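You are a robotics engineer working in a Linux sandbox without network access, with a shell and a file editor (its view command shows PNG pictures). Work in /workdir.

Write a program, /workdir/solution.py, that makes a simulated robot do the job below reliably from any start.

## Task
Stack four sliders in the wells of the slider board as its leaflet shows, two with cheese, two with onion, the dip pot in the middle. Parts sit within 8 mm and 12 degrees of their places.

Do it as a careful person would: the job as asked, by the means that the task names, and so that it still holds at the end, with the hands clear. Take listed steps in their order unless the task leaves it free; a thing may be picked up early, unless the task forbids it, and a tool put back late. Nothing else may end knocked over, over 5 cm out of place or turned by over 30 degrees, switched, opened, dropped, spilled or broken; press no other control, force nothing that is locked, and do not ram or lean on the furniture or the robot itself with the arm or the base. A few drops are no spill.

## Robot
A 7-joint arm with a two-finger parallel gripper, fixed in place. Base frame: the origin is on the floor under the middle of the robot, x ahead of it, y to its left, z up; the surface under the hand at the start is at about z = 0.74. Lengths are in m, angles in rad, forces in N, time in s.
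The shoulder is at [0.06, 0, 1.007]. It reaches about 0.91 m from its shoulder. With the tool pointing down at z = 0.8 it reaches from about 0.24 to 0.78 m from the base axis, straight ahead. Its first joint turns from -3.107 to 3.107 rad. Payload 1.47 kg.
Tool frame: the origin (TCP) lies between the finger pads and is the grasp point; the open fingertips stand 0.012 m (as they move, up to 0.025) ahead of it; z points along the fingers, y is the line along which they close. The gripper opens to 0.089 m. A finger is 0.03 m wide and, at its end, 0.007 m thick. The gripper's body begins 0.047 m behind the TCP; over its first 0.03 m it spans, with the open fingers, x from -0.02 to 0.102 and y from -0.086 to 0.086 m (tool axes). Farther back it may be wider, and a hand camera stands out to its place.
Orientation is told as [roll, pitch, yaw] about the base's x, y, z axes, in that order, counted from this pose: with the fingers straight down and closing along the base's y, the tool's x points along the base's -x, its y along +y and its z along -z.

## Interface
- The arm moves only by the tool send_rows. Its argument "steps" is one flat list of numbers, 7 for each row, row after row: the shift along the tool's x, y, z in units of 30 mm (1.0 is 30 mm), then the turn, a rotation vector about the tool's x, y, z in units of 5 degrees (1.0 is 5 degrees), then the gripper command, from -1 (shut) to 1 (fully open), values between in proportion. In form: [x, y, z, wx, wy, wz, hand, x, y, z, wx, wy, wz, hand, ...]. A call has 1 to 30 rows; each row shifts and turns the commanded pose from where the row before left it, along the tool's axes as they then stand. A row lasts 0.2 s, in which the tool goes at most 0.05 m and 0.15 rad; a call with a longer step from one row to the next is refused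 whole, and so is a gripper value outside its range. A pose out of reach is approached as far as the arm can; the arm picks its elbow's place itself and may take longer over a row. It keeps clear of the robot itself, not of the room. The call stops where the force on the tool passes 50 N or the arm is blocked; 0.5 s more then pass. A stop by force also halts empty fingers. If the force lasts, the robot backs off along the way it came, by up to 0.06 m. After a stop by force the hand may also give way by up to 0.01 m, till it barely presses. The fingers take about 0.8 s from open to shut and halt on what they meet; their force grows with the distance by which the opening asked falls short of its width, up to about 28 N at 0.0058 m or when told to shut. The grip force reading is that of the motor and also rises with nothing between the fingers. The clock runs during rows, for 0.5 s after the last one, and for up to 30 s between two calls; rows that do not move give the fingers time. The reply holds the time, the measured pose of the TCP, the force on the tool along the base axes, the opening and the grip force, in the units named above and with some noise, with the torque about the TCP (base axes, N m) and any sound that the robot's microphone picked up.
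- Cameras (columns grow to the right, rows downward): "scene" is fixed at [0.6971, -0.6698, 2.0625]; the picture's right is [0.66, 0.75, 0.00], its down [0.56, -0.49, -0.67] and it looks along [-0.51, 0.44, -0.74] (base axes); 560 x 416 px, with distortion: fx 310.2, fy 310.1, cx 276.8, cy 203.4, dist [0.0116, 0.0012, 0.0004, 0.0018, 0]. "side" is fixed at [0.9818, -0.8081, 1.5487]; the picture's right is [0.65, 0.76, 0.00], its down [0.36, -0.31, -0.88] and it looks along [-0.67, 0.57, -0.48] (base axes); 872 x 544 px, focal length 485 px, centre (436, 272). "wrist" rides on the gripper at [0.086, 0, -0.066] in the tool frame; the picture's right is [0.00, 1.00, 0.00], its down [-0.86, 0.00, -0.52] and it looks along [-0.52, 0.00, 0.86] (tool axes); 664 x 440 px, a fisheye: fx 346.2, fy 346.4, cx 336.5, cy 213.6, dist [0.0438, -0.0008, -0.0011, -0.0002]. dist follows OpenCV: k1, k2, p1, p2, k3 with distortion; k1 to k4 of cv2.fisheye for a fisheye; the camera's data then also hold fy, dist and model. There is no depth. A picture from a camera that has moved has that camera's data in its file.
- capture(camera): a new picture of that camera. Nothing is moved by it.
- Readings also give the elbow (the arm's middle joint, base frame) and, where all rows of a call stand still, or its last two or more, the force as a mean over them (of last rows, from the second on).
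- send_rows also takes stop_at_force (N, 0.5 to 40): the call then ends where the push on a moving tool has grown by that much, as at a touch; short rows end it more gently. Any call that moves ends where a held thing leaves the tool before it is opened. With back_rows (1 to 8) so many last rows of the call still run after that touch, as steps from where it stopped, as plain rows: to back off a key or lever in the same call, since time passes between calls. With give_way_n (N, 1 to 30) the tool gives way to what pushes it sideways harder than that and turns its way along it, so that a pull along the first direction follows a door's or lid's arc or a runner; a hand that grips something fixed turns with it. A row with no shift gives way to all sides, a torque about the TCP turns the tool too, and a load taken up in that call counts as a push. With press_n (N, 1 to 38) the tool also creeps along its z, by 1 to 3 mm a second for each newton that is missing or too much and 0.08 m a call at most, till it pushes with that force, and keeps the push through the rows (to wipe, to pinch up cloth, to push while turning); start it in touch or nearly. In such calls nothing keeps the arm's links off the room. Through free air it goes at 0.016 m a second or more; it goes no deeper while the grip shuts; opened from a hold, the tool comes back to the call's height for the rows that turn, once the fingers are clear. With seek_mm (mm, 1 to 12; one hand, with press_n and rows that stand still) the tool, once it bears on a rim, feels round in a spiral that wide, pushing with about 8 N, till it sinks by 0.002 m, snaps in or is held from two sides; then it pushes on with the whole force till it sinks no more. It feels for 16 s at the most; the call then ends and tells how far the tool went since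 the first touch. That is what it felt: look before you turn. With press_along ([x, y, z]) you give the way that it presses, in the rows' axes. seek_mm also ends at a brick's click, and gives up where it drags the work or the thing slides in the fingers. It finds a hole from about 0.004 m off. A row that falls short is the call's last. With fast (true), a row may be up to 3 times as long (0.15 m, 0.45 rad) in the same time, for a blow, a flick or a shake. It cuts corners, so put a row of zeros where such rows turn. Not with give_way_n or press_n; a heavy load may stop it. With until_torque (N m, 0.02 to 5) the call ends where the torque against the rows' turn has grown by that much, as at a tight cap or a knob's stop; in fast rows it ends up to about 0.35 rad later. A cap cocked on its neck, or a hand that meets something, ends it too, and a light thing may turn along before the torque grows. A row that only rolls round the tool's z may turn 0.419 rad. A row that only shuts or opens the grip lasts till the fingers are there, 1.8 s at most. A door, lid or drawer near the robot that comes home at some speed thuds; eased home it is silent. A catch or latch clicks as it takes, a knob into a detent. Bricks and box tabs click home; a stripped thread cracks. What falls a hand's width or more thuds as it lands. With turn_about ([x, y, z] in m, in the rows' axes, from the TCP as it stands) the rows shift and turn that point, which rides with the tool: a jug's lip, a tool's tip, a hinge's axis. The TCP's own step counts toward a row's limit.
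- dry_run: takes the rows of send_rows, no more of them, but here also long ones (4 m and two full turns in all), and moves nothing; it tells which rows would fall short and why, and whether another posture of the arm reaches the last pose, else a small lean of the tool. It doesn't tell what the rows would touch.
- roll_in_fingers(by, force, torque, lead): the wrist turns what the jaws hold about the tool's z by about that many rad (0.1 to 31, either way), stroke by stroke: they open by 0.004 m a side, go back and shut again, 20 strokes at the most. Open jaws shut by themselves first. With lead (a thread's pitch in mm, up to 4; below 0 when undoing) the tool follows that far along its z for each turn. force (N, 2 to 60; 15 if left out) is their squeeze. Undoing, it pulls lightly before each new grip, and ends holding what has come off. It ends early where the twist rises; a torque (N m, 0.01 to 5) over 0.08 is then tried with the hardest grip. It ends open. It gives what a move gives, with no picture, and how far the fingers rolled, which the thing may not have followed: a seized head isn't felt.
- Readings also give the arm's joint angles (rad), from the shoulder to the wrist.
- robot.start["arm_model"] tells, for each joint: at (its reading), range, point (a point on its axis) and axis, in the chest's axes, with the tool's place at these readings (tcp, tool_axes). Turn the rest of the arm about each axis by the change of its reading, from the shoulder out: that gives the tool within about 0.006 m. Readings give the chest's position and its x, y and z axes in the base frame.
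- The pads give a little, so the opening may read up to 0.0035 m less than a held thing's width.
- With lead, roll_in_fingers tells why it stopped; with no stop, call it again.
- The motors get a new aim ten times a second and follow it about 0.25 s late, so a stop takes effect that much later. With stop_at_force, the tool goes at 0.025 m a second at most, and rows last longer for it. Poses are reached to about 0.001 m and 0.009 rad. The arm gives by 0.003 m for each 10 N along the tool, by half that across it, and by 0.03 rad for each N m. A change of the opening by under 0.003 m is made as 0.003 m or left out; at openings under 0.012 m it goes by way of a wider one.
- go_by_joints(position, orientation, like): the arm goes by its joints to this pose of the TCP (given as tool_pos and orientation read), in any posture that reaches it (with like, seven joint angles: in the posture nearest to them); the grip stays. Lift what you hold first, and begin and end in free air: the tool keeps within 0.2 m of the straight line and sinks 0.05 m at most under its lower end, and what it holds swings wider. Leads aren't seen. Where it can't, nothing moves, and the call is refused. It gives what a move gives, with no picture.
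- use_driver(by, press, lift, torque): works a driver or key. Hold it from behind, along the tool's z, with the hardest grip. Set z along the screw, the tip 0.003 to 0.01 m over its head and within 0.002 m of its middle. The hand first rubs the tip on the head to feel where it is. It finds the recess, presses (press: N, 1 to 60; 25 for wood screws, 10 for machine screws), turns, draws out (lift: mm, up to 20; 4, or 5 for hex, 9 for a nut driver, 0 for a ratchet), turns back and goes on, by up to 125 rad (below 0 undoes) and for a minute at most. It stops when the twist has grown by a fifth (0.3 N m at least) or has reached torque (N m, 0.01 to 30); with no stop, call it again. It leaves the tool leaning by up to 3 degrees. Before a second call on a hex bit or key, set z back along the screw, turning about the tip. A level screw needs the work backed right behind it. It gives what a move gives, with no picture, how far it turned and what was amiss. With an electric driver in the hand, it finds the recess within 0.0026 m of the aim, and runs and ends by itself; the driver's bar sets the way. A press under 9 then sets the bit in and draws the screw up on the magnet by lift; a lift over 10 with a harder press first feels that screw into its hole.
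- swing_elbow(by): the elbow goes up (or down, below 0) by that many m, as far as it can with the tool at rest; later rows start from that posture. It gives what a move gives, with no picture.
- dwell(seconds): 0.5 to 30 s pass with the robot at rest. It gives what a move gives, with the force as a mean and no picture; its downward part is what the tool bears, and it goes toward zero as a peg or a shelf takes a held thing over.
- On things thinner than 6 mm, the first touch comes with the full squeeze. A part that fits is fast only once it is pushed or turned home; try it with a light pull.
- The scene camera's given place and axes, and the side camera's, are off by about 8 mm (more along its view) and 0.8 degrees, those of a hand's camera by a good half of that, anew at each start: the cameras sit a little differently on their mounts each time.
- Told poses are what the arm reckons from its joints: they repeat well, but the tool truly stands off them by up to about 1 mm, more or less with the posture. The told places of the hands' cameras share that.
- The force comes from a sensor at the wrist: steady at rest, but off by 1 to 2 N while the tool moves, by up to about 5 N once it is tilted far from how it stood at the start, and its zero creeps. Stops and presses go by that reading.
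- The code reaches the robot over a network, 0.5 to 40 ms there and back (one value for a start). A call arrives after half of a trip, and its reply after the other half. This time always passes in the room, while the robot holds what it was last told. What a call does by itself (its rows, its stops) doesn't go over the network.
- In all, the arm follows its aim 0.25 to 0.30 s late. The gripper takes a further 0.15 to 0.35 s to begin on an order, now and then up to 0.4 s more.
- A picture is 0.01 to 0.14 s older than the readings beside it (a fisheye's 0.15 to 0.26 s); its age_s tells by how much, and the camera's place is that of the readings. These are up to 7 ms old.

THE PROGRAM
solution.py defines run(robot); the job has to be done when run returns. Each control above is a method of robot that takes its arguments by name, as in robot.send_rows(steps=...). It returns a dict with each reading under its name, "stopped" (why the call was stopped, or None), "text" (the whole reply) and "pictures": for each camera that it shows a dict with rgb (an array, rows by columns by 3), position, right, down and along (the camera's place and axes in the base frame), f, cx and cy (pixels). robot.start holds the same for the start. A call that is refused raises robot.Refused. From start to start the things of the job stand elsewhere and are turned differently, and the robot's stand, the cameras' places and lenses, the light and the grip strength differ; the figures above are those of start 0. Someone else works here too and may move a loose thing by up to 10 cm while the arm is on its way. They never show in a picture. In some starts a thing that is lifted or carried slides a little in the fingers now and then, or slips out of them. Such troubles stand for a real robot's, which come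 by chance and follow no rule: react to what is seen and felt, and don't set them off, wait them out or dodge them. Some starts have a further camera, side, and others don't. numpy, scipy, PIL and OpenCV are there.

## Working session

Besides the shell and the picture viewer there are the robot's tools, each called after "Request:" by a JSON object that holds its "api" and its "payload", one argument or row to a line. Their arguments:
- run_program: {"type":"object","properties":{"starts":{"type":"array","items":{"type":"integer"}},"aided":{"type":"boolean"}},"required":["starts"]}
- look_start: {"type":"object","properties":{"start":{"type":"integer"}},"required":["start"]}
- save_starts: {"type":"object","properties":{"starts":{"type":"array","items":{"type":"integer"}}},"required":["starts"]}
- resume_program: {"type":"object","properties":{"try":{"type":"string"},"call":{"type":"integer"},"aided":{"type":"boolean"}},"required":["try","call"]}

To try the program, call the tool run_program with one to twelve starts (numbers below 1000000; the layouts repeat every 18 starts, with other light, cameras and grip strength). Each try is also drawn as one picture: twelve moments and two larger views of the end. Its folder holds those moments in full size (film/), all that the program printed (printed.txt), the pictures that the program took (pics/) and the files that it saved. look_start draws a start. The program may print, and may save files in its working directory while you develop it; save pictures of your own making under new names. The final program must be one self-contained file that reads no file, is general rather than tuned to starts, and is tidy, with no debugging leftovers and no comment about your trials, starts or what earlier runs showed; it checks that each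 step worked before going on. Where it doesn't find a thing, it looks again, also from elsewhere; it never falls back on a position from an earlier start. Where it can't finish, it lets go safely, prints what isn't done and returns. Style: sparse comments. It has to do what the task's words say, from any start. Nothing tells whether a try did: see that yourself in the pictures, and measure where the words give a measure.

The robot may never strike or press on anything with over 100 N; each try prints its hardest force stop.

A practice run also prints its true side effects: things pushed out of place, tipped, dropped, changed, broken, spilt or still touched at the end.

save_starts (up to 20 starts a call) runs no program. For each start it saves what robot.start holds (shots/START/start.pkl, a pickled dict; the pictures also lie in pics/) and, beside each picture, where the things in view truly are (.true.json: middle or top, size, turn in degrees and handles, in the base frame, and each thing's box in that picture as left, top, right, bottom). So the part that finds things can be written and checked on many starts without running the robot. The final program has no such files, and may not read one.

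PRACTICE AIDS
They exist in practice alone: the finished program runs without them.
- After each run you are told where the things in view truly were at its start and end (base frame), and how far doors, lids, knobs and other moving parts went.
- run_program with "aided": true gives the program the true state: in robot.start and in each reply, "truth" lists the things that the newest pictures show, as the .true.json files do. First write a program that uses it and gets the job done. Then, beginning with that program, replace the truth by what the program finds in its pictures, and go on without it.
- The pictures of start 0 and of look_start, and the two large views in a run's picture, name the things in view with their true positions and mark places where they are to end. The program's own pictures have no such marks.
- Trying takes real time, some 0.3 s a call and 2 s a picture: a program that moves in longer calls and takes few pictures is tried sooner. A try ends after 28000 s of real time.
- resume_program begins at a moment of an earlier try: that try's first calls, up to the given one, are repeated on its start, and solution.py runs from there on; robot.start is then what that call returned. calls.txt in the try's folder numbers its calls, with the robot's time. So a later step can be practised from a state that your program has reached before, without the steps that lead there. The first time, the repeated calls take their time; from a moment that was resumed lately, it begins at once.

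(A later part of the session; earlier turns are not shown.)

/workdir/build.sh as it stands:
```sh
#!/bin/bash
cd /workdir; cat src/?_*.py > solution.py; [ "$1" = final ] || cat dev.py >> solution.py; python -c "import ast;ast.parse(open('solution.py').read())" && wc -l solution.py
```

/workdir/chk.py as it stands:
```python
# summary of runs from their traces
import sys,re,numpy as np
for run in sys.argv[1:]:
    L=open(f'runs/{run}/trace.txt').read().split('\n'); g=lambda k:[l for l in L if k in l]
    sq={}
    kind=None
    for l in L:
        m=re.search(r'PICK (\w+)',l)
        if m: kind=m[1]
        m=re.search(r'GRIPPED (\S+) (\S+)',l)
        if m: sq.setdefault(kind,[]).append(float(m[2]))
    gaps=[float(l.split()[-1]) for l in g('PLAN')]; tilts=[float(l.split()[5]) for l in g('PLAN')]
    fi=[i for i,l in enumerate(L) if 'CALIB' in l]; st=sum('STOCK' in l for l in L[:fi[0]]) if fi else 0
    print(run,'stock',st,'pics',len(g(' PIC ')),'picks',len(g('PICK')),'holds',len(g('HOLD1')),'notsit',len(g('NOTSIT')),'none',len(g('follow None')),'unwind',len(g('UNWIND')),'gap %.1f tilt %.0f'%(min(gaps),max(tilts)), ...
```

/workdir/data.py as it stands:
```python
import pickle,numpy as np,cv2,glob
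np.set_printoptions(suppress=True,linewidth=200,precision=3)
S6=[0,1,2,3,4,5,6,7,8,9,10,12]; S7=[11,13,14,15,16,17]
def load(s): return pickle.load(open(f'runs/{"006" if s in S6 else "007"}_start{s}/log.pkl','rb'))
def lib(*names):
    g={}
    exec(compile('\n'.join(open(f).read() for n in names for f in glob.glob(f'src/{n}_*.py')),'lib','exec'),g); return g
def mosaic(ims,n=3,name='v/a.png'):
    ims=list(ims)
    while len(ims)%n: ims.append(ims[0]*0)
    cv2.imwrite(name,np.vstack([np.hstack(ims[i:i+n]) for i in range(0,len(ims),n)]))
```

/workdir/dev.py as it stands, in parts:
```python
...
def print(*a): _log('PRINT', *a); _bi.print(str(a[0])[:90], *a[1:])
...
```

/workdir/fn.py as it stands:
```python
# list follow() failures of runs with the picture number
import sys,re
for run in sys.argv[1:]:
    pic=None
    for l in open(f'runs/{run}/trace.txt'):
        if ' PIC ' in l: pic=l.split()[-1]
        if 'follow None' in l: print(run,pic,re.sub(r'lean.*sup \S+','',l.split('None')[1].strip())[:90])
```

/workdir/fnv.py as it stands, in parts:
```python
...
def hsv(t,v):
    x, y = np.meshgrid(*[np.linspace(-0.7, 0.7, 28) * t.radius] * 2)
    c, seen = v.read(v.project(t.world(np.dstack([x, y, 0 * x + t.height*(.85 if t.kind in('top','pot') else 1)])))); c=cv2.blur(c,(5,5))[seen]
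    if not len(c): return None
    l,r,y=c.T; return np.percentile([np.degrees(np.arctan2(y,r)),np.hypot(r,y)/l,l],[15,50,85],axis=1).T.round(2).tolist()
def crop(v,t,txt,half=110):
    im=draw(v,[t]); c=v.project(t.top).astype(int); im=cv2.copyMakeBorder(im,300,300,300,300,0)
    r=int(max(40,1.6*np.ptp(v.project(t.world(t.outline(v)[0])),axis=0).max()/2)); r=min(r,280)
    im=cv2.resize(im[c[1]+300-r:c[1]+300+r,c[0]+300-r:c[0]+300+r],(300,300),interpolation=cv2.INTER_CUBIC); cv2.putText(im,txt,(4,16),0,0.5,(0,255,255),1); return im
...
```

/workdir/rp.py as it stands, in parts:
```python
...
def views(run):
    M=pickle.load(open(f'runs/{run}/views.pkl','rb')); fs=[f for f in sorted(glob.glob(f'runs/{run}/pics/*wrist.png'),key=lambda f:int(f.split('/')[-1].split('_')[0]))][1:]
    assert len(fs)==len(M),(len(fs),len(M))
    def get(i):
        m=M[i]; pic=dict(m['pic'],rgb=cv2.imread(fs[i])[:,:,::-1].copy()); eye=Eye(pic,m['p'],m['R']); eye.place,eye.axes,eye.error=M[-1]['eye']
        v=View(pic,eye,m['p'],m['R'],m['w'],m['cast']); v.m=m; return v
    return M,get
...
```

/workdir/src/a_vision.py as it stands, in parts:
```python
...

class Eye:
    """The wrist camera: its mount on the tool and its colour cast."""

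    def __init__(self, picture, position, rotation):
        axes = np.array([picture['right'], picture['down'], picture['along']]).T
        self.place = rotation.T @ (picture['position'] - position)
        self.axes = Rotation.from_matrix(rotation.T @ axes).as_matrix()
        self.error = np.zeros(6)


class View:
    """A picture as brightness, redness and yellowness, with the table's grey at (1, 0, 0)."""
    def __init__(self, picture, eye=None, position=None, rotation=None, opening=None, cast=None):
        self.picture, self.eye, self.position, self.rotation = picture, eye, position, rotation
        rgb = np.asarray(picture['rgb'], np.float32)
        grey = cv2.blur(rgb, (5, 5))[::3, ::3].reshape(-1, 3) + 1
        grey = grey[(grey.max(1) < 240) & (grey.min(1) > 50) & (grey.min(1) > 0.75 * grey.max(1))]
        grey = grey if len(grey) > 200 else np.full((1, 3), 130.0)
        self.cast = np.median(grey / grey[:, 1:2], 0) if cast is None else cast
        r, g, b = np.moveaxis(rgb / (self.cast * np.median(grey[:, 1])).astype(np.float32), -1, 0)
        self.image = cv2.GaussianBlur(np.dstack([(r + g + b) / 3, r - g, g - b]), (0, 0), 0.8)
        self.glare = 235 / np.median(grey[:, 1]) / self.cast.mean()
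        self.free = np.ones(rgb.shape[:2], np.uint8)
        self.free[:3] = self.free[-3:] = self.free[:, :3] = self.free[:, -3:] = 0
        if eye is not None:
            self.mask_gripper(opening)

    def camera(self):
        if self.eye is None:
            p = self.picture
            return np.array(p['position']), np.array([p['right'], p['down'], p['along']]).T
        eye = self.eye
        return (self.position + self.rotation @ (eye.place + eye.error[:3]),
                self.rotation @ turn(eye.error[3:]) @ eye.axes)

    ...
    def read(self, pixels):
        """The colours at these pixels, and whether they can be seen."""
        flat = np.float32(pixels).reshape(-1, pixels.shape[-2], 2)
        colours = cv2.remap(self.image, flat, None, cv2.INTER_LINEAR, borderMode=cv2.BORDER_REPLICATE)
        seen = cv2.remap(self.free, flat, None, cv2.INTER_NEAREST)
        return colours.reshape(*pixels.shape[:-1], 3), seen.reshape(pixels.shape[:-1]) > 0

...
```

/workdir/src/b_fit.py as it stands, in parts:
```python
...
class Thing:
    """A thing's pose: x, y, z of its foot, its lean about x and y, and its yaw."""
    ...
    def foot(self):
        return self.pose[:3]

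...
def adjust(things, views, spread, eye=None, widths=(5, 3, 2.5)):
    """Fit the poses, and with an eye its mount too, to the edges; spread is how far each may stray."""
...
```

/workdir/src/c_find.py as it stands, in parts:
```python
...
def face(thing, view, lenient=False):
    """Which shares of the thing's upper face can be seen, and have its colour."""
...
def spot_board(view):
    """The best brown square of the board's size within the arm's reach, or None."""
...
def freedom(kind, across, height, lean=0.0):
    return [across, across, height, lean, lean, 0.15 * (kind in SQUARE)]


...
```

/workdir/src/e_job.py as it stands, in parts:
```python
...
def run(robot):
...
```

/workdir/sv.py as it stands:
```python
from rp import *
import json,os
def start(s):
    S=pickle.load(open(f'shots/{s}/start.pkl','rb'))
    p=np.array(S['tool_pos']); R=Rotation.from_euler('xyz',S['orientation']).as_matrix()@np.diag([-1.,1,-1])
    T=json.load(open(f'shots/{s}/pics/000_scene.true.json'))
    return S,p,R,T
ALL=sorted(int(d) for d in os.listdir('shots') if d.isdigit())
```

```bash
cd /workdir && cat > sc.py <<'E'
from sv import *
bad=[]
for s in ALL:
    S,p,R,T=start(s); t=[x for x in T['things'] if x['name']=='slider board']
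    b=spot_board(View(S['pictures']['scene']))
    e=None if b is None or not t else round(float(np.linalg.norm(b.foot[:2]-t[0]['centre'][:2])),3)
    if e is None or e>0.06: bad.append((s,e,bool(t)))
print(len(bad),bad)
E
python sc.py; python - <<'E'
p='/workdir/src/a_vision.py'; s=open(p).read()
s=s.replace("""        grey = cv2.blur(rgb, (5, 5))[::3, ::3].reshape(-1, 3) + 1
        grey = grey[(grey.max(1) < 240) & (grey.min(1) > 50) & (grey.min(1) > 0.75 * grey.max(1))]
        grey = grey if len(grey) > 200 else np.full((1, 3), 130.0)
""","""        grey = table_grey(rgb)
""")
s=s.replace('''class Eye:
    """The wrist camera: its mount on the tool and its colour cast."""
''','''def table_grey(rgb):
    """Samples of the coolest colour that covers much of the picture."""
    samples = cv2.blur(rgb, (5, 5))[::3, ::3].reshape(-1, 3) + 1
    lit = (samples.max(1) < 250) & (samples.min(1) > 50)
    samples = samples[lit] if lit.mean() > 0.05 else samples
    warmth = samples[:, 0] / samples[:, 2]
    return samples[warmth < 1.17 * np.percentile(warmth, 12)]


class Eye:
    """The wrist camera's mount on the tool: as it is told, and its error."""
''')
open(p,'w').write(s)
E
python sc.py; ./build.sh
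```

```text
20 [(11, 0.067, True), (47, 0.067, True), (57, 0.061, True), (64, 0.135, True), (71, 0.067, True), (76, 0.107, True), (79, 0.073, True), (80, 0.074, True), (83, 0.102, True), (91, 0.09, True), (94, 1.157, True), (97, 0.077, True), (98, 0.129, True), (100, 0.07, True), (107, 0.077, True), (111, 0.075, True), (113, 0.085, True), (125, 0.094, True), (134, 0.098, True), (138, 0.062, True)]
20 [(11, 0.067, True), (47, 0.063, True), (57, 0.078, True), (64, 0.127, True), (76, 0.107, True), (79, 0.073, True), (80, 0.074, True), (83, 0.107, True), (91, 0.09, True), (97, 0.077, True), (98, 0.134, True), (100, 0.076, True), (105, 0.063, True), (107, 0.067, True), (111, 0.075, True), (113, 0.085, True), (114, 0.061, True), (125, 0.095, True), (134, 0.073, True), (138, 0.062, True)]
1090 solution.py
```

Request:
{"api": "run_program", "payload": {
  "starts": [42,106,134,97,140,56,68,103],
  "aided": true
}}

```text
start 42: the program ran to its end; ended at 636 s after 477 calls; force stops 0; side effects: none; picture: runs/029_start42/film.png
truly, at the start (base frame, m): slider board middle [0.344, 0.529, 0.748], turned -56.0 degrees; dip pot middle [0.215, 0.383, 0.755], turned -48.0 degrees; bun base middle [0.174, 0.469, 0.748], turned -16.0 degrees; grilled patty middle [0.284, 0.346, 0.747], turned 12.0 degrees; cheese square middle [0.449, 0.251, 0.751], turned -43.0 degrees; bun top middle [0.043, 0.582, 0.756], turned 135.0 degrees; bun base middle [0.161, 0.58, 0.752], turned -155.0 degrees; grilled patty middle [0.445, 0.369, 0.751], turned 172.0 degrees; cheese square middle [0.506, 0.311, 0.751], turned -37.0 degrees; bun top middle [0.103, 0.64, 0.756], turned -175.0 degrees; bun base middle [0.416, 0.669, 0.748], turned 132.0 degrees; grilled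 patty middle [0.502, 0.429, 0.751], turned -153.0 degrees; onion slice middle [0.563, 0.372, 0.752], turned -31.0 degrees; bun top middle [0.162, 0.698, 0.756], turned -125.0 degrees; bun base middle [0.28, 0.696, 0.752], turned -15.0 degrees; grilled patty middle [0.558, 0.49, 0.751], turned -118.0 degrees
truly, at the end (base frame, m): slider board middle [0.344, 0.529, 0.748], turned -56.0 degrees; dip pot middle [0.344, 0.53, 0.767], turned -82.0 degrees; bun base middle [0.331, 0.458, 0.76], turned -58.0 degrees; grilled patty middle [0.272, 0.543, 0.775], turned -10.0 degrees; cheese square middle [0.331, 0.457, 0.784], turned -56.0 degrees; bun top middle [0.271, 0.544, 0.799], turned 77.0 degrees; bun base middle [0.272, 0.544, 0.76], turned 159.0 degrees; grilled patty middle [0.331, 0.457, 0.775], turned 161.0 degrees; cheese square middle [0.272, 0.543, 0.784], turned -56.0 degrees; bun top middle [0.331, 0.458, 0.799], turned 133.0 degrees; bun base middle [0.416, 0.516, 0.76], turned 113.0 degrees; grilled patty middle [0.356, 0.601, 0.775], turned -163.0 degrees; onion slice middle [0.357, 0.602, 0.785], turned -33.0 degrees; bun top middle [0.358, 0.601, 0.801], turned -174.0 degrees; bun base middle [0.357, 0.602, 0.76], turned -53.0 degrees; grilled patty middle [0.416, 0.515, 0.775], turned -118.0 degrees
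Trying again: the bun base is no longer where it was seen.
Trying again: the patty slipped out of the fingers.
Done: four sliders and the dip pot are on the board.

start 106: the program ran to its end; ended at 680 s after 527 calls; force stops 0; side effects: none; picture: runs/029_start106/film.png
truly, at the start (base frame, m): slider board middle [0.419, 0.43, 0.748], turned -41.0 degrees; dip pot middle [0.24, 0.289, 0.755], turned -148.0 degrees; bun base middle [0.153, 0.409, 0.752], turned 138.0 degrees; grilled patty middle [0.319, 0.322, 0.747], turned 39.0 degrees; cheese square middle [0.444, 0.111, 0.751], turned -45.0 degrees; bun top middle [0.09, 0.465, 0.756], turned 138.0 degrees; bun base middle [0.208, 0.471, 0.752], turned -152.0 degrees; grilled patty middle [0.412, 0.183, 0.751], turned -66.0 degrees; cheese square middle [0.502, 0.17, 0.751], turned -39.0 degrees; bun top middle [0.146, 0.527, 0.756], turned -172.0 degrees; bun base middle [0.264, 0.532, 0.752], turned -82.0 degrees; grilled patty middle [0.501, 0.288, 0.751], turned -155.0 degrees; onion slice middle [0.561, 0.229, 0.752], turned -33.0 degrees; bun top middle [0.246, 0.652, 0.756], turned -44.0 degrees; bun base middle [0.319, 0.594, 0.752], turned -12.0 degrees; grilled patty middle [0.56, 0.347, 0.751], turned -120.0 degrees
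truly, at the end (base frame, m): slider board middle [0.419, 0.43, 0.748], turned -41.0 degrees; dip pot middle [0.419, 0.43, 0.767], turned -146.0 degrees; bun base middle [0.346, 0.426, 0.76], turned 106.0 degrees; grilled patty middle [0.414, 0.503, 0.775], turned 37.0 degrees; cheese square middle [0.424, 0.357, 0.784], turned -42.0 degrees; bun top middle [0.414, 0.504, 0.801], turned 100.0 degrees; bun base middle [0.415, 0.504, 0.76], turned -176.0 degrees; grilled patty middle [0.493, 0.434, 0.775], turned -45.0 degrees; cheese square middle [0.347, 0.426, 0.784], turned -42.0 degrees; bun top middle [0.424, 0.357, 0.799], turned 156.0 degrees; bun base middle [0.423, 0.357, 0.76], turned -102.0 degrees; grilled patty middle [0.346, 0.426, 0.775], turned -140.0 degrees; onion slice middle [0.492, 0.435, 0.785], turned -8.0 degrees; bun top middle [0.346, 0.426, 0.799], turned -93.0 degrees; bun base middle [0.493, 0.435, 0.76], turned -30.0 degrees; grilled patty middle [0.424, 0.357, 0.775], turned -106.0 degrees
Trying again: the dip pot is no longer where it was seen.
Trying again: the onion is no longer where it was seen.
Trying again: the onion is no longer where it was seen.
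Done: four sliders and the dip pot are on the board.

start 134: the program ran to its end; ended at 593 s after 436 calls; force stops 0; side effects: none; picture: runs/029_start134/film.png
truly, at the start (base frame, m): slider board middle [0.282, 0.598, 0.748], turned -47.0 degrees; dip pot middle [0.191, 0.501, 0.755], turned 54.0 degrees; bun base middle [0.014, 0.562, 0.752], turned 136.0 degrees; grilled patty middle [0.249, 0.339, 0.751], turned 135.0 degrees; cheese square middle [0.308, 0.28, 0.751], turned -45.0 degrees; bun top middle [-0.047, 0.621, 0.756], turned 136.0 degrees; bun base middle [0.071, 0.621, 0.752], turned -154.0 degrees; grilled patty middle [0.307, 0.398, 0.751], turned 170.0 degrees; cheese square middle [0.367, 0.338, 0.751], turned -39.0 degrees; bun top middle [0.011, 0.68, 0.756], turned -174.0 degrees; bun base middle [0.129, 0.681, 0.752], turned -84.0 degrees; grilled patty middle [0.353, 0.224, 0.747], turned 38.0 degrees; onion slice middle [0.425, 0.397, 0.752], turned -33.0 degrees; bun top middle [0.115, 0.471, 0.752], turned 154.0 degrees; bun base middle [0.187, 0.74, 0.752], turned -14.0 degrees; grilled patty middle [0.425, 0.515, 0.751], turned -120.0 degrees
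truly, at the end (base frame, m): slider board middle [0.282, 0.598, 0.748], turned -47.0 degrees; dip pot middle [0.282, 0.598, 0.767], turned 22.0 degrees; bun base middle [0.209, 0.602, 0.76], turned 84.0 degrees; grilled patty middle [0.356, 0.595, 0.775], turned 122.0 degrees; cheese square middle [0.28, 0.525, 0.784], turned -48.0 degrees; bun top middle [0.285, 0.672, 0.801], turned 79.0 degrees; bun base middle [0.285, 0.672, 0.76], turned 160.0 degrees; grilled patty middle [0.209, 0.602, 0.775], turned 151.0 degrees; cheese square middle [0.209, 0.601, 0.784], turned -47.0 degrees; bun top middle [0.28, 0.525, 0.799], turned 134.0 degrees; bun base middle [0.28, 0.525, 0.76], turned -126.0 degrees; grilled patty middle [0.279, 0.526, 0.775], turned 79.0 degrees; onion slice middle [0.356, 0.596, 0.785], turned -37.0 degrees; bun top middle [0.356, 0.596, 0.801], turned 114.0 degrees; bun base middle [0.356, 0.595, 0.76], turned -55.0 degrees; grilled patty middle [0.285, 0.672, 0.775], turned -124.0 degrees
Done: four sliders and the dip pot are on the board.

start 97: the program ran to its end; ended at 350 s after 272 calls; force stops 0; side effects: none; picture: runs/029_start97/film.png
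truly, at the start (base frame, m): slider board middle [0.373, 0.5, 0.748], turned -52.0 degrees; dip pot middle [0.289, 0.373, 0.755], turned 162.0 degrees; bun base middle [0.136, 0.493, 0.752], turned 135.0 degrees; grilled patty middle [0.181, 0.401, 0.747], turned -174.0 degrees; cheese square middle [0.43, 0.167, 0.751], turned -44.0 degrees; bun top middle [0.076, 0.552, 0.756], turned 135.0 degrees; bun base middle [0.194, 0.552, 0.752], turned -155.0 degrees; grilled patty middle [0.269, 0.28, 0.747], turned -144.0 degrees; cheese square middle [0.487, 0.227, 0.751], turned -38.0 degrees; bun top middle [0.135, 0.611, 0.756], turned -175.0 degrees; bun base middle [0.253, 0.611, 0.752], turned -85.0 degrees; grilled patty middle [0.353, 0.224, 0.751], turned -167.0 degrees; onion slice middle [0.544, 0.287, 0.752], turned -32.0 degrees; bun top middle [0.193, 0.67, 0.756], turned -125.0 degrees; bun base middle [0.311, 0.67, 0.752], turned -15.0 degrees; grilled patty middle [0.482, 0.358, 0.751], turned 168.0 degrees
truly, at the end (base frame, m): slider board middle [0.373, 0.5, 0.748], turned -52.0 degrees; dip pot middle [0.373, 0.5, 0.767], turned 148.0 degrees; bun base middle [0.383, 0.574, 0.76], turned 93.0 degrees; grilled patty middle [0.181, 0.401, 0.747], turned -174.0 degrees; cheese square middle [0.43, 0.167, 0.751], turned -44.0 degrees; bun top middle [0.076, 0.552, 0.756], turned 135.0 degrees; bun base middle [0.194, 0.552, 0.752], turned -155.0 degrees; grilled patty middle [0.269, 0.28, 0.747], turned -144.0 degrees; cheese square middle [0.487, 0.227, 0.751], turned -38.0 degrees; bun top middle [0.135, 0.611, 0.756], turned -175.0 degrees; bun base middle [0.447, 0.492, 0.76], turned -119.0 degrees; grilled patty middle [0.353, 0.224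, 0.751], turned -167.0 degrees; onion slice middle [0.544, 0.287, 0.752], turned -32.0 degrees; bun top middle [0.193, 0.67, 0.756], turned -125.0 degrees; bun base middle [0.365, 0.427, 0.76], turned -57.0 degrees; grilled patty middle [0.482, 0.358, 0.751], turned 168.0 degrees
Trying again: the dip pot is no longer where it was seen.
Stopping: no bun base was found.
Not done: 1 x bun base, 4 x patty, 2 x onion, 2 x cheese, 4 x bun top

start 140: the program ran to its end; ended at 579 s after 434 calls; force stops 0; side effects: none; picture: runs/029_start140/film.png
truly, at the start (base frame, m): slider board middle [0.428, 0.526, 0.748], turned -43.0 degrees; dip pot middle [0.222, 0.35, 0.755], turned -161.0 degrees; bun base middle [0.174, 0.519, 0.752], turned 132.0 degrees; grilled patty middle [0.256, 0.424, 0.747], turned -112.0 degrees; cheese square middle [0.455, 0.201, 0.751], turned -44.0 degrees; bun top middle [0.118, 0.581, 0.756], turned 132.0 degrees; bun base middle [0.236, 0.575, 0.752], turned -158.0 degrees; grilled patty middle [0.334, 0.356, 0.747], turned -100.0 degrees; cheese square middle [0.513, 0.26, 0.751], turned -38.0 degrees; bun top middle [0.179, 0.637, 0.756], turned -178.0 degrees; bun base middle [0.297, 0.63, 0.752], turned -88.0 degrees; grilled patty middle [0.511, 0.378, 0.751], turned -154.0 degrees; onion slice middle [0.571, 0.32, 0.752], turned -32.0 degrees; bun top middle [0.241, 0.693, 0.756], turned -128.0 degrees; bun base middle [0.359, 0.686, 0.752], turned -18.0 degrees; grilled patty middle [0.568, 0.438, 0.751], turned -119.0 degrees
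truly, at the end (base frame, m): slider board middle [0.428, 0.526, 0.748], turned -43.0 degrees; dip pot middle [0.428, 0.527, 0.767], turned -179.0 degrees; bun base middle [0.355, 0.524, 0.76], turned 102.0 degrees; grilled patty middle [0.356, 0.523, 0.775], turned -129.0 degrees; cheese square middle [0.432, 0.453, 0.784], turned -43.0 degrees; bun top middle [0.355, 0.523, 0.799], turned 95.0 degrees; bun base middle [0.426, 0.6, 0.76], turned 176.0 degrees; grilled patty middle [0.431, 0.453, 0.775], turned -105.0 degrees; cheese square middle [0.356, 0.524, 0.784], turned -42.0 degrees; bun top middle [0.425, 0.6, 0.801], turned 150.0 degrees; bun base middle [0.432, 0.453, 0.76], turned -110.0 degrees; grilled patty middle [0.501, 0.529, 0.775], turned -146.0 degrees; onion slice middle [0.502, 0.53, 0.785], turned -17.0 degrees; bun top middle [0.432, 0.452, 0.799], turned -156.0 degrees; bun base middle [0.502, 0.529, 0.76], turned -44.0 degrees; grilled patty middle [0.426, 0.6, 0.775], turned -113.0 degrees
Done: four sliders and the dip pot are on the board.

start 56: the program ran to its end; ended at 595 s after 436 calls; force stops 0; side effects: none; picture: runs/029_start56/film.png
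truly, at the start (base frame, m): slider board middle [0.377, 0.546, 0.748], turned -45.0 degrees; dip pot middle [0.23, 0.405, 0.755], turned 24.0 degrees; bun base middle [0.112, 0.516, 0.752], turned 135.0 degrees; grilled patty middle [0.257, 0.316, 0.747], turned -12.0 degrees; cheese square middle [0.428, 0.26, 0.751], turned -49.0 degrees; bun top middle [0.053, 0.575, 0.756], turned 135.0 degrees; bun base middle [0.169, 0.452, 0.748], turned -127.0 degrees; grilled patty middle [0.436, 0.378, 0.751], turned 166.0 degrees; cheese square middle [0.491, 0.315, 0.751], turned -43.0 degrees; bun top middle [0.111, 0.634, 0.756], turned -175.0 degrees; bun base middle [0.229, 0.634, 0.752], turned -85.0 degrees; grilled patty middle [0.498, 0.432, 0.751], turned -159.0 degrees; onion slice middle [0.553, 0.369, 0.752], turned -37.0 degrees; bun top middle [0.169, 0.693, 0.756], turned -125.0 degrees; bun base middle [0.287, 0.693, 0.752], turned -15.0 degrees; grilled patty middle [0.561, 0.487, 0.751], turned -124.0 degrees
truly, at the end (base frame, m): slider board middle [0.378, 0.546, 0.748], turned -45.0 degrees; dip pot middle [0.377, 0.546, 0.767], turned 0.0 degrees; bun base middle [0.304, 0.546, 0.76], turned 96.0 degrees; grilled patty middle [0.451, 0.545, 0.775], turned -25.0 degrees; cheese square middle [0.376, 0.472, 0.784], turned -43.0 degrees; bun top middle [0.303, 0.545, 0.799], turned 90.0 degrees; bun base middle [0.377, 0.472, 0.76], turned -159.0 degrees; grilled patty middle [0.304, 0.546, 0.775], turned 166.0 degrees; cheese square middle [0.304, 0.546, 0.784], turned -47.0 degrees; bun top middle [0.377, 0.619, 0.801], turned 146.0 degrees; bun base middle [0.378, 0.619, 0.76], turned -114.0 degrees; grilled patty middle [0.377, 0.62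, 0.775], turned -158.0 degrees; onion slice middle [0.378, 0.619, 0.785], turned -29.0 degrees; bun top middle [0.377, 0.473, 0.799], turned -161.0 degrees; bun base middle [0.451, 0.546, 0.76], turned -49.0 degrees; grilled patty middle [0.376, 0.472, 0.775], turned -124.0 degrees
Done: four sliders and the dip pot are on the board.

start 68: the program ran to its end; ended at 622 s after 455 calls; force stops 0; side effects: none; picture: runs/029_start68/film.png
truly, at the start (base frame, m): slider board middle [0.428, 0.526, 0.748], turned -43.0 degrees; dip pot middle [0.222, 0.35, 0.755], turned -161.0 degrees; bun base middle [0.174, 0.519, 0.752], turned 132.0 degrees; grilled patty middle [0.256, 0.424, 0.747], turned -112.0 degrees; cheese square middle [0.455, 0.201, 0.751], turned -44.0 degrees; bun top middle [0.118, 0.581, 0.756], turned 132.0 degrees; bun base middle [0.236, 0.575, 0.752], turned -158.0 degrees; grilled patty middle [0.334, 0.356, 0.747], turned -100.0 degrees; cheese square middle [0.513, 0.26, 0.751], turned -38.0 degrees; bun top middle [0.179, 0.637, 0.756], turned -178.0 degrees; bun base middle [0.297, 0.63, 0.752], turned -88.0 degrees; grilled patty middle [0.511, 0.378, 0.751], turned -154.0 degrees; onion slice middle [0.571, 0.32, 0.752], turned -32.0 degrees; bun top middle [0.241, 0.693, 0.756], turned -128.0 degrees; bun base middle [0.359, 0.686, 0.752], turned -18.0 degrees; grilled patty middle [0.568, 0.438, 0.751], turned -119.0 degrees
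truly, at the end (base frame, m): slider board middle [0.428, 0.526, 0.748], turned -43.0 degrees; dip pot middle [0.428, 0.527, 0.767], turned -179.0 degrees; bun base middle [0.355, 0.523, 0.76], turned 106.0 degrees; grilled patty middle [0.355, 0.523, 0.775], turned -130.0 degrees; cheese square middle [0.431, 0.453, 0.784], turned -43.0 degrees; bun top middle [0.355, 0.524, 0.799], turned 95.0 degrees; bun base middle [0.426, 0.601, 0.76], turned 177.0 degrees; grilled patty middle [0.432, 0.453, 0.775], turned -105.0 degrees; cheese square middle [0.355, 0.522, 0.784], turned -42.0 degrees; bun top middle [0.426, 0.6, 0.801], turned 149.0 degrees; bun base middle [0.432, 0.454, 0.76], turned -110.0 degrees; grilled patty middle [0.502, 0.529, 0.775], turned -147.0 degrees; onion slice middle [0.502, 0.53, 0.785], turned -16.0 degrees; bun top middle [0.431, 0.453, 0.799], turned -156.0 degrees; bun base middle [0.501, 0.529, 0.76], turned -45.0 degrees; grilled patty middle [0.425, 0.6, 0.775], turned -113.0 degrees
Trying again: the bun base is no longer where it was seen.
Done: four sliders and the dip pot are on the board.

start 103: the program ran to its end; ended at 599 s after 445 calls; force stops 0; side effects: none; picture: runs/029_start103/film.png
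truly, at the start (base frame, m): slider board middle [0.354, 0.45, 0.748], turned -48.0 degrees; dip pot middle [0.272, 0.295, 0.755], turned 145.0 degrees; bun base middle [0.102, 0.437, 0.752], turned 137.0 degrees; grilled patty middle [0.31, 0.18, 0.751], turned 135.0 degrees; cheese square middle [0.37, 0.121, 0.751], turned -45.0 degrees; bun top middle [0.088, 0.544, 0.756], turned 28.0 degrees; bun base middle [0.159, 0.497, 0.752], turned -153.0 degrees; grilled patty middle [0.369, 0.239, 0.751], turned 170.0 degrees; cheese square middle [0.428, 0.18, 0.751], turned -39.0 degrees; bun top middle [0.168, 0.343, 0.752], turned 133.0 degrees; bun base middle [0.216, 0.557, 0.752], turned -83.0 degrees; grilled patty middle [0.427, 0.298, 0.751], turned -155.0 degrees; onion slice middle [0.487, 0.239, 0.752], turned -33.0 degrees; bun top middle [0.155, 0.615, 0.756], turned -123.0 degrees; bun base middle [0.273, 0.618, 0.752], turned -13.0 degrees; grilled patty middle [0.486, 0.357, 0.751], turned -120.0 degrees
truly, at the end (base frame, m): slider board middle [0.354, 0.45, 0.748], turned -48.0 degrees; dip pot middle [0.353, 0.45, 0.767], turned 132.0 degrees; bun base middle [0.28, 0.454, 0.76], turned 94.0 degrees; grilled patty middle [0.351, 0.378, 0.775], turned 142.0 degrees; cheese square middle [0.351, 0.378, 0.784], turned -47.0 degrees; bun top middle [0.28, 0.454, 0.799], turned -17.0 degrees; bun base middle [0.358, 0.524, 0.76], turned 162.0 degrees; grilled patty middle [0.428, 0.446, 0.775], turned 172.0 degrees; cheese square middle [0.281, 0.454, 0.784], turned -48.0 degrees; bun top middle [0.428, 0.446, 0.801], turned 102.0 degrees; bun base middle [0.352, 0.378, 0.76], turned -120.0 degrees; grilled patty middle [0.281, 0.454, 0.775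], turned -151.0 degrees; onion slice middle [0.427, 0.447, 0.785], turned -20.0 degrees; bun top middle [0.35, 0.378, 0.799], turned -163.0 degrees; bun base middle [0.427, 0.447, 0.76], turned -58.0 degrees; grilled patty middle [0.358, 0.524, 0.775], turned -118.0 degrees
Done: four sliders and the dip pot are on the board.
```

```bash
cd /workdir && python chk.py 029_start{42,106,134,97,140,56,68,103} | cut -c1-100; python fn.py 029_start{106,134,97,140}; cat > ob.py <<'E'
from rp import *
from fnv import crop,hsv
import sys
ims=[]
def show(run,kind,foot,n=6):
    M,get=views(run); k=0
    for i in range(len(M)):
        if k>=n: break
        if M[i]['board'] is None or i<5: continue
        t=Thing(kind,foot); v=get(i)
        if face(t,v)[0]<0.8 or np.linalg.norm((v.camera()[0]-t.foot)[:2])>0.2: continue
        adjust([t],[v],freedom(kind,0.003,0.002)); k+=1
        print(run,i,kind,'sup %.2f'%t.support,np.round(face(t,v),2),'glare %.2f'%v.glare,hsv(t,v)); ims.append(crop(v,t,f'{run[9:]} {i}'))
if __name__=='__main__':
    show('029_start97','base',[0.194,0.552,0.744])
    show('029_start106','onion',[0.561,0.229,0.7485],3); show('029_start106','onion',[0.620,0.288,0.7485],3)
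    mosaic(ims,6)
E
python ob.py
```

```text
029_start42 stock 17 pics 89 picks 19 holds 17 notsit 0 none 1 unwind 0 gap 4.9 tilt 18 pot 8.5-8.5 
029_start106 stock 13 pics 110 picks 20 holds 17 notsit 0 none 3 unwind 0 gap 7.8 tilt 18 pot 5.5-5.
029_start134 stock 17 pics 79 picks 17 holds 17 notsit 0 none 0 unwind 1 gap 6.5 tilt 24 pot 7.8-7.8
029_start97 stock 12 pics 74 picks 5 holds 4 notsit 0 none 1 unwind 1 gap 8.2 tilt 4 pot 8.9-8.9 bas
029_start140 stock 17 pics 79 picks 17 holds 17 notsit 0 none 0 unwind 1 gap 6.1 tilt 22 pot 4.7-4.7
029_start56 stock 17 pics 79 picks 17 holds 17 notsit 0 none 0 unwind 2 gap 7.1 tilt 18 pot 5.0-5.0 
029_start68 stock 17 pics 84 picks 18 holds 17 notsit 0 none 1 unwind 2 gap 6.0 tilt 22 pot 5.0-5.0 
029_start103 stock 17 pics 79 picks 17 holds 17 notsit 0 none 0 unwind 3 gap 6.1 tilt 2 pot 10.9-10.
029_start106 12 pot [239.9, 289.2, 741.5]  ERR [-76.1, 38.2, 1.5] tilt 0
029_start106 68 onion [623.3, 63.5, 750.3]  ERR [62.3, -165.5, 1.8] tilt 0
029_start106 78 onion [622.8, 64.8, 753.6]  ERR [61.8, -164.2, 5.1] tilt 0
029_start97 12 pot [289.5, 372.7, 740.3]  ERR [-59.5, 38.7, 0.3] tilt 0
029_start97 8 base sup 0.78 [1.  0.3] glare 1.23 [[94.33, 103.69, 135.33], [0.03, 0.09, 0.18], [1.23, 1.27, 1.31]]
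029_start97 9 base sup 0.73 [1.  0.1] glare 1.43 [[101.78, 107.69, 111.33], [0.07, 0.09, 0.13], [1.45, 1.47, 1.48]]
029_start97 11 base sup 0.89 [0.95 0.02] glare 1.32 [[105.02, 123.7, 141.15], [0.03, 0.05, 0.1], [1.35, 1.38, 1.39]]
029_start97 14 base sup 0.72 [1.   0.01] glare 1.35 [[105.51, 123.92, 142.99], [0.03, 0.05, 0.09], [1.39, 1.41, 1.42]]
029_start97 20 base sup 0.94 [1. 1.] glare 1.28 [[92.55, 97.75, 99.34], [0.18, 0.21, 0.27], [1.24, 1.27, 1.29]]
029_start97 21 base sup 0.95 [0.93 1.  ] glare 1.36 [[73.33, 88.24, 96.77], [0.23, 0.24, 0.28], [1.24, 1.3, 1.34]]
029_start106 5 onion sup 0.76 [1.   0.47] glare 1.30 [[-99.16, -75.75, -61.63], [0.08, 0.09, 0.1], [1.31, 1.34, 1.37]]
029_start106 10 onion sup 0.84 [1.  0.3] glare 1.37 [[-114.54, -91.49, -58.19], [0.08, 0.09, 0.1], [1.37, 1.42, 1.47]]
029_start106 40 onion sup 0.55 [1.   0.02] glare 1.25 [[-117.77, -116.02, -104.59], [0.09, 0.1, 0.1], [1.32, 1.35, 1.36]]
029_start106 5 onion sup 0.84 [1.   0.62] glare 1.30 [[-98.39, -70.45, -56.39], [0.08, 0.09, 0.11], [1.3, 1.32, 1.36]]
029_start106 10 onion sup 0.89 [1.   0.91] glare 1.37 [[-61.82, -42.62, -36.11], [0.07, 0.11, 0.14], [1.31, 1.34, 1.38]]
029_start106 44 onion sup 0.60 [1.   0.04] glare 1.35 [[-117.35, -105.67, -87.83], [0.08, 0.09, 0.1], [1.39, 1.42, 1.47]]
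```

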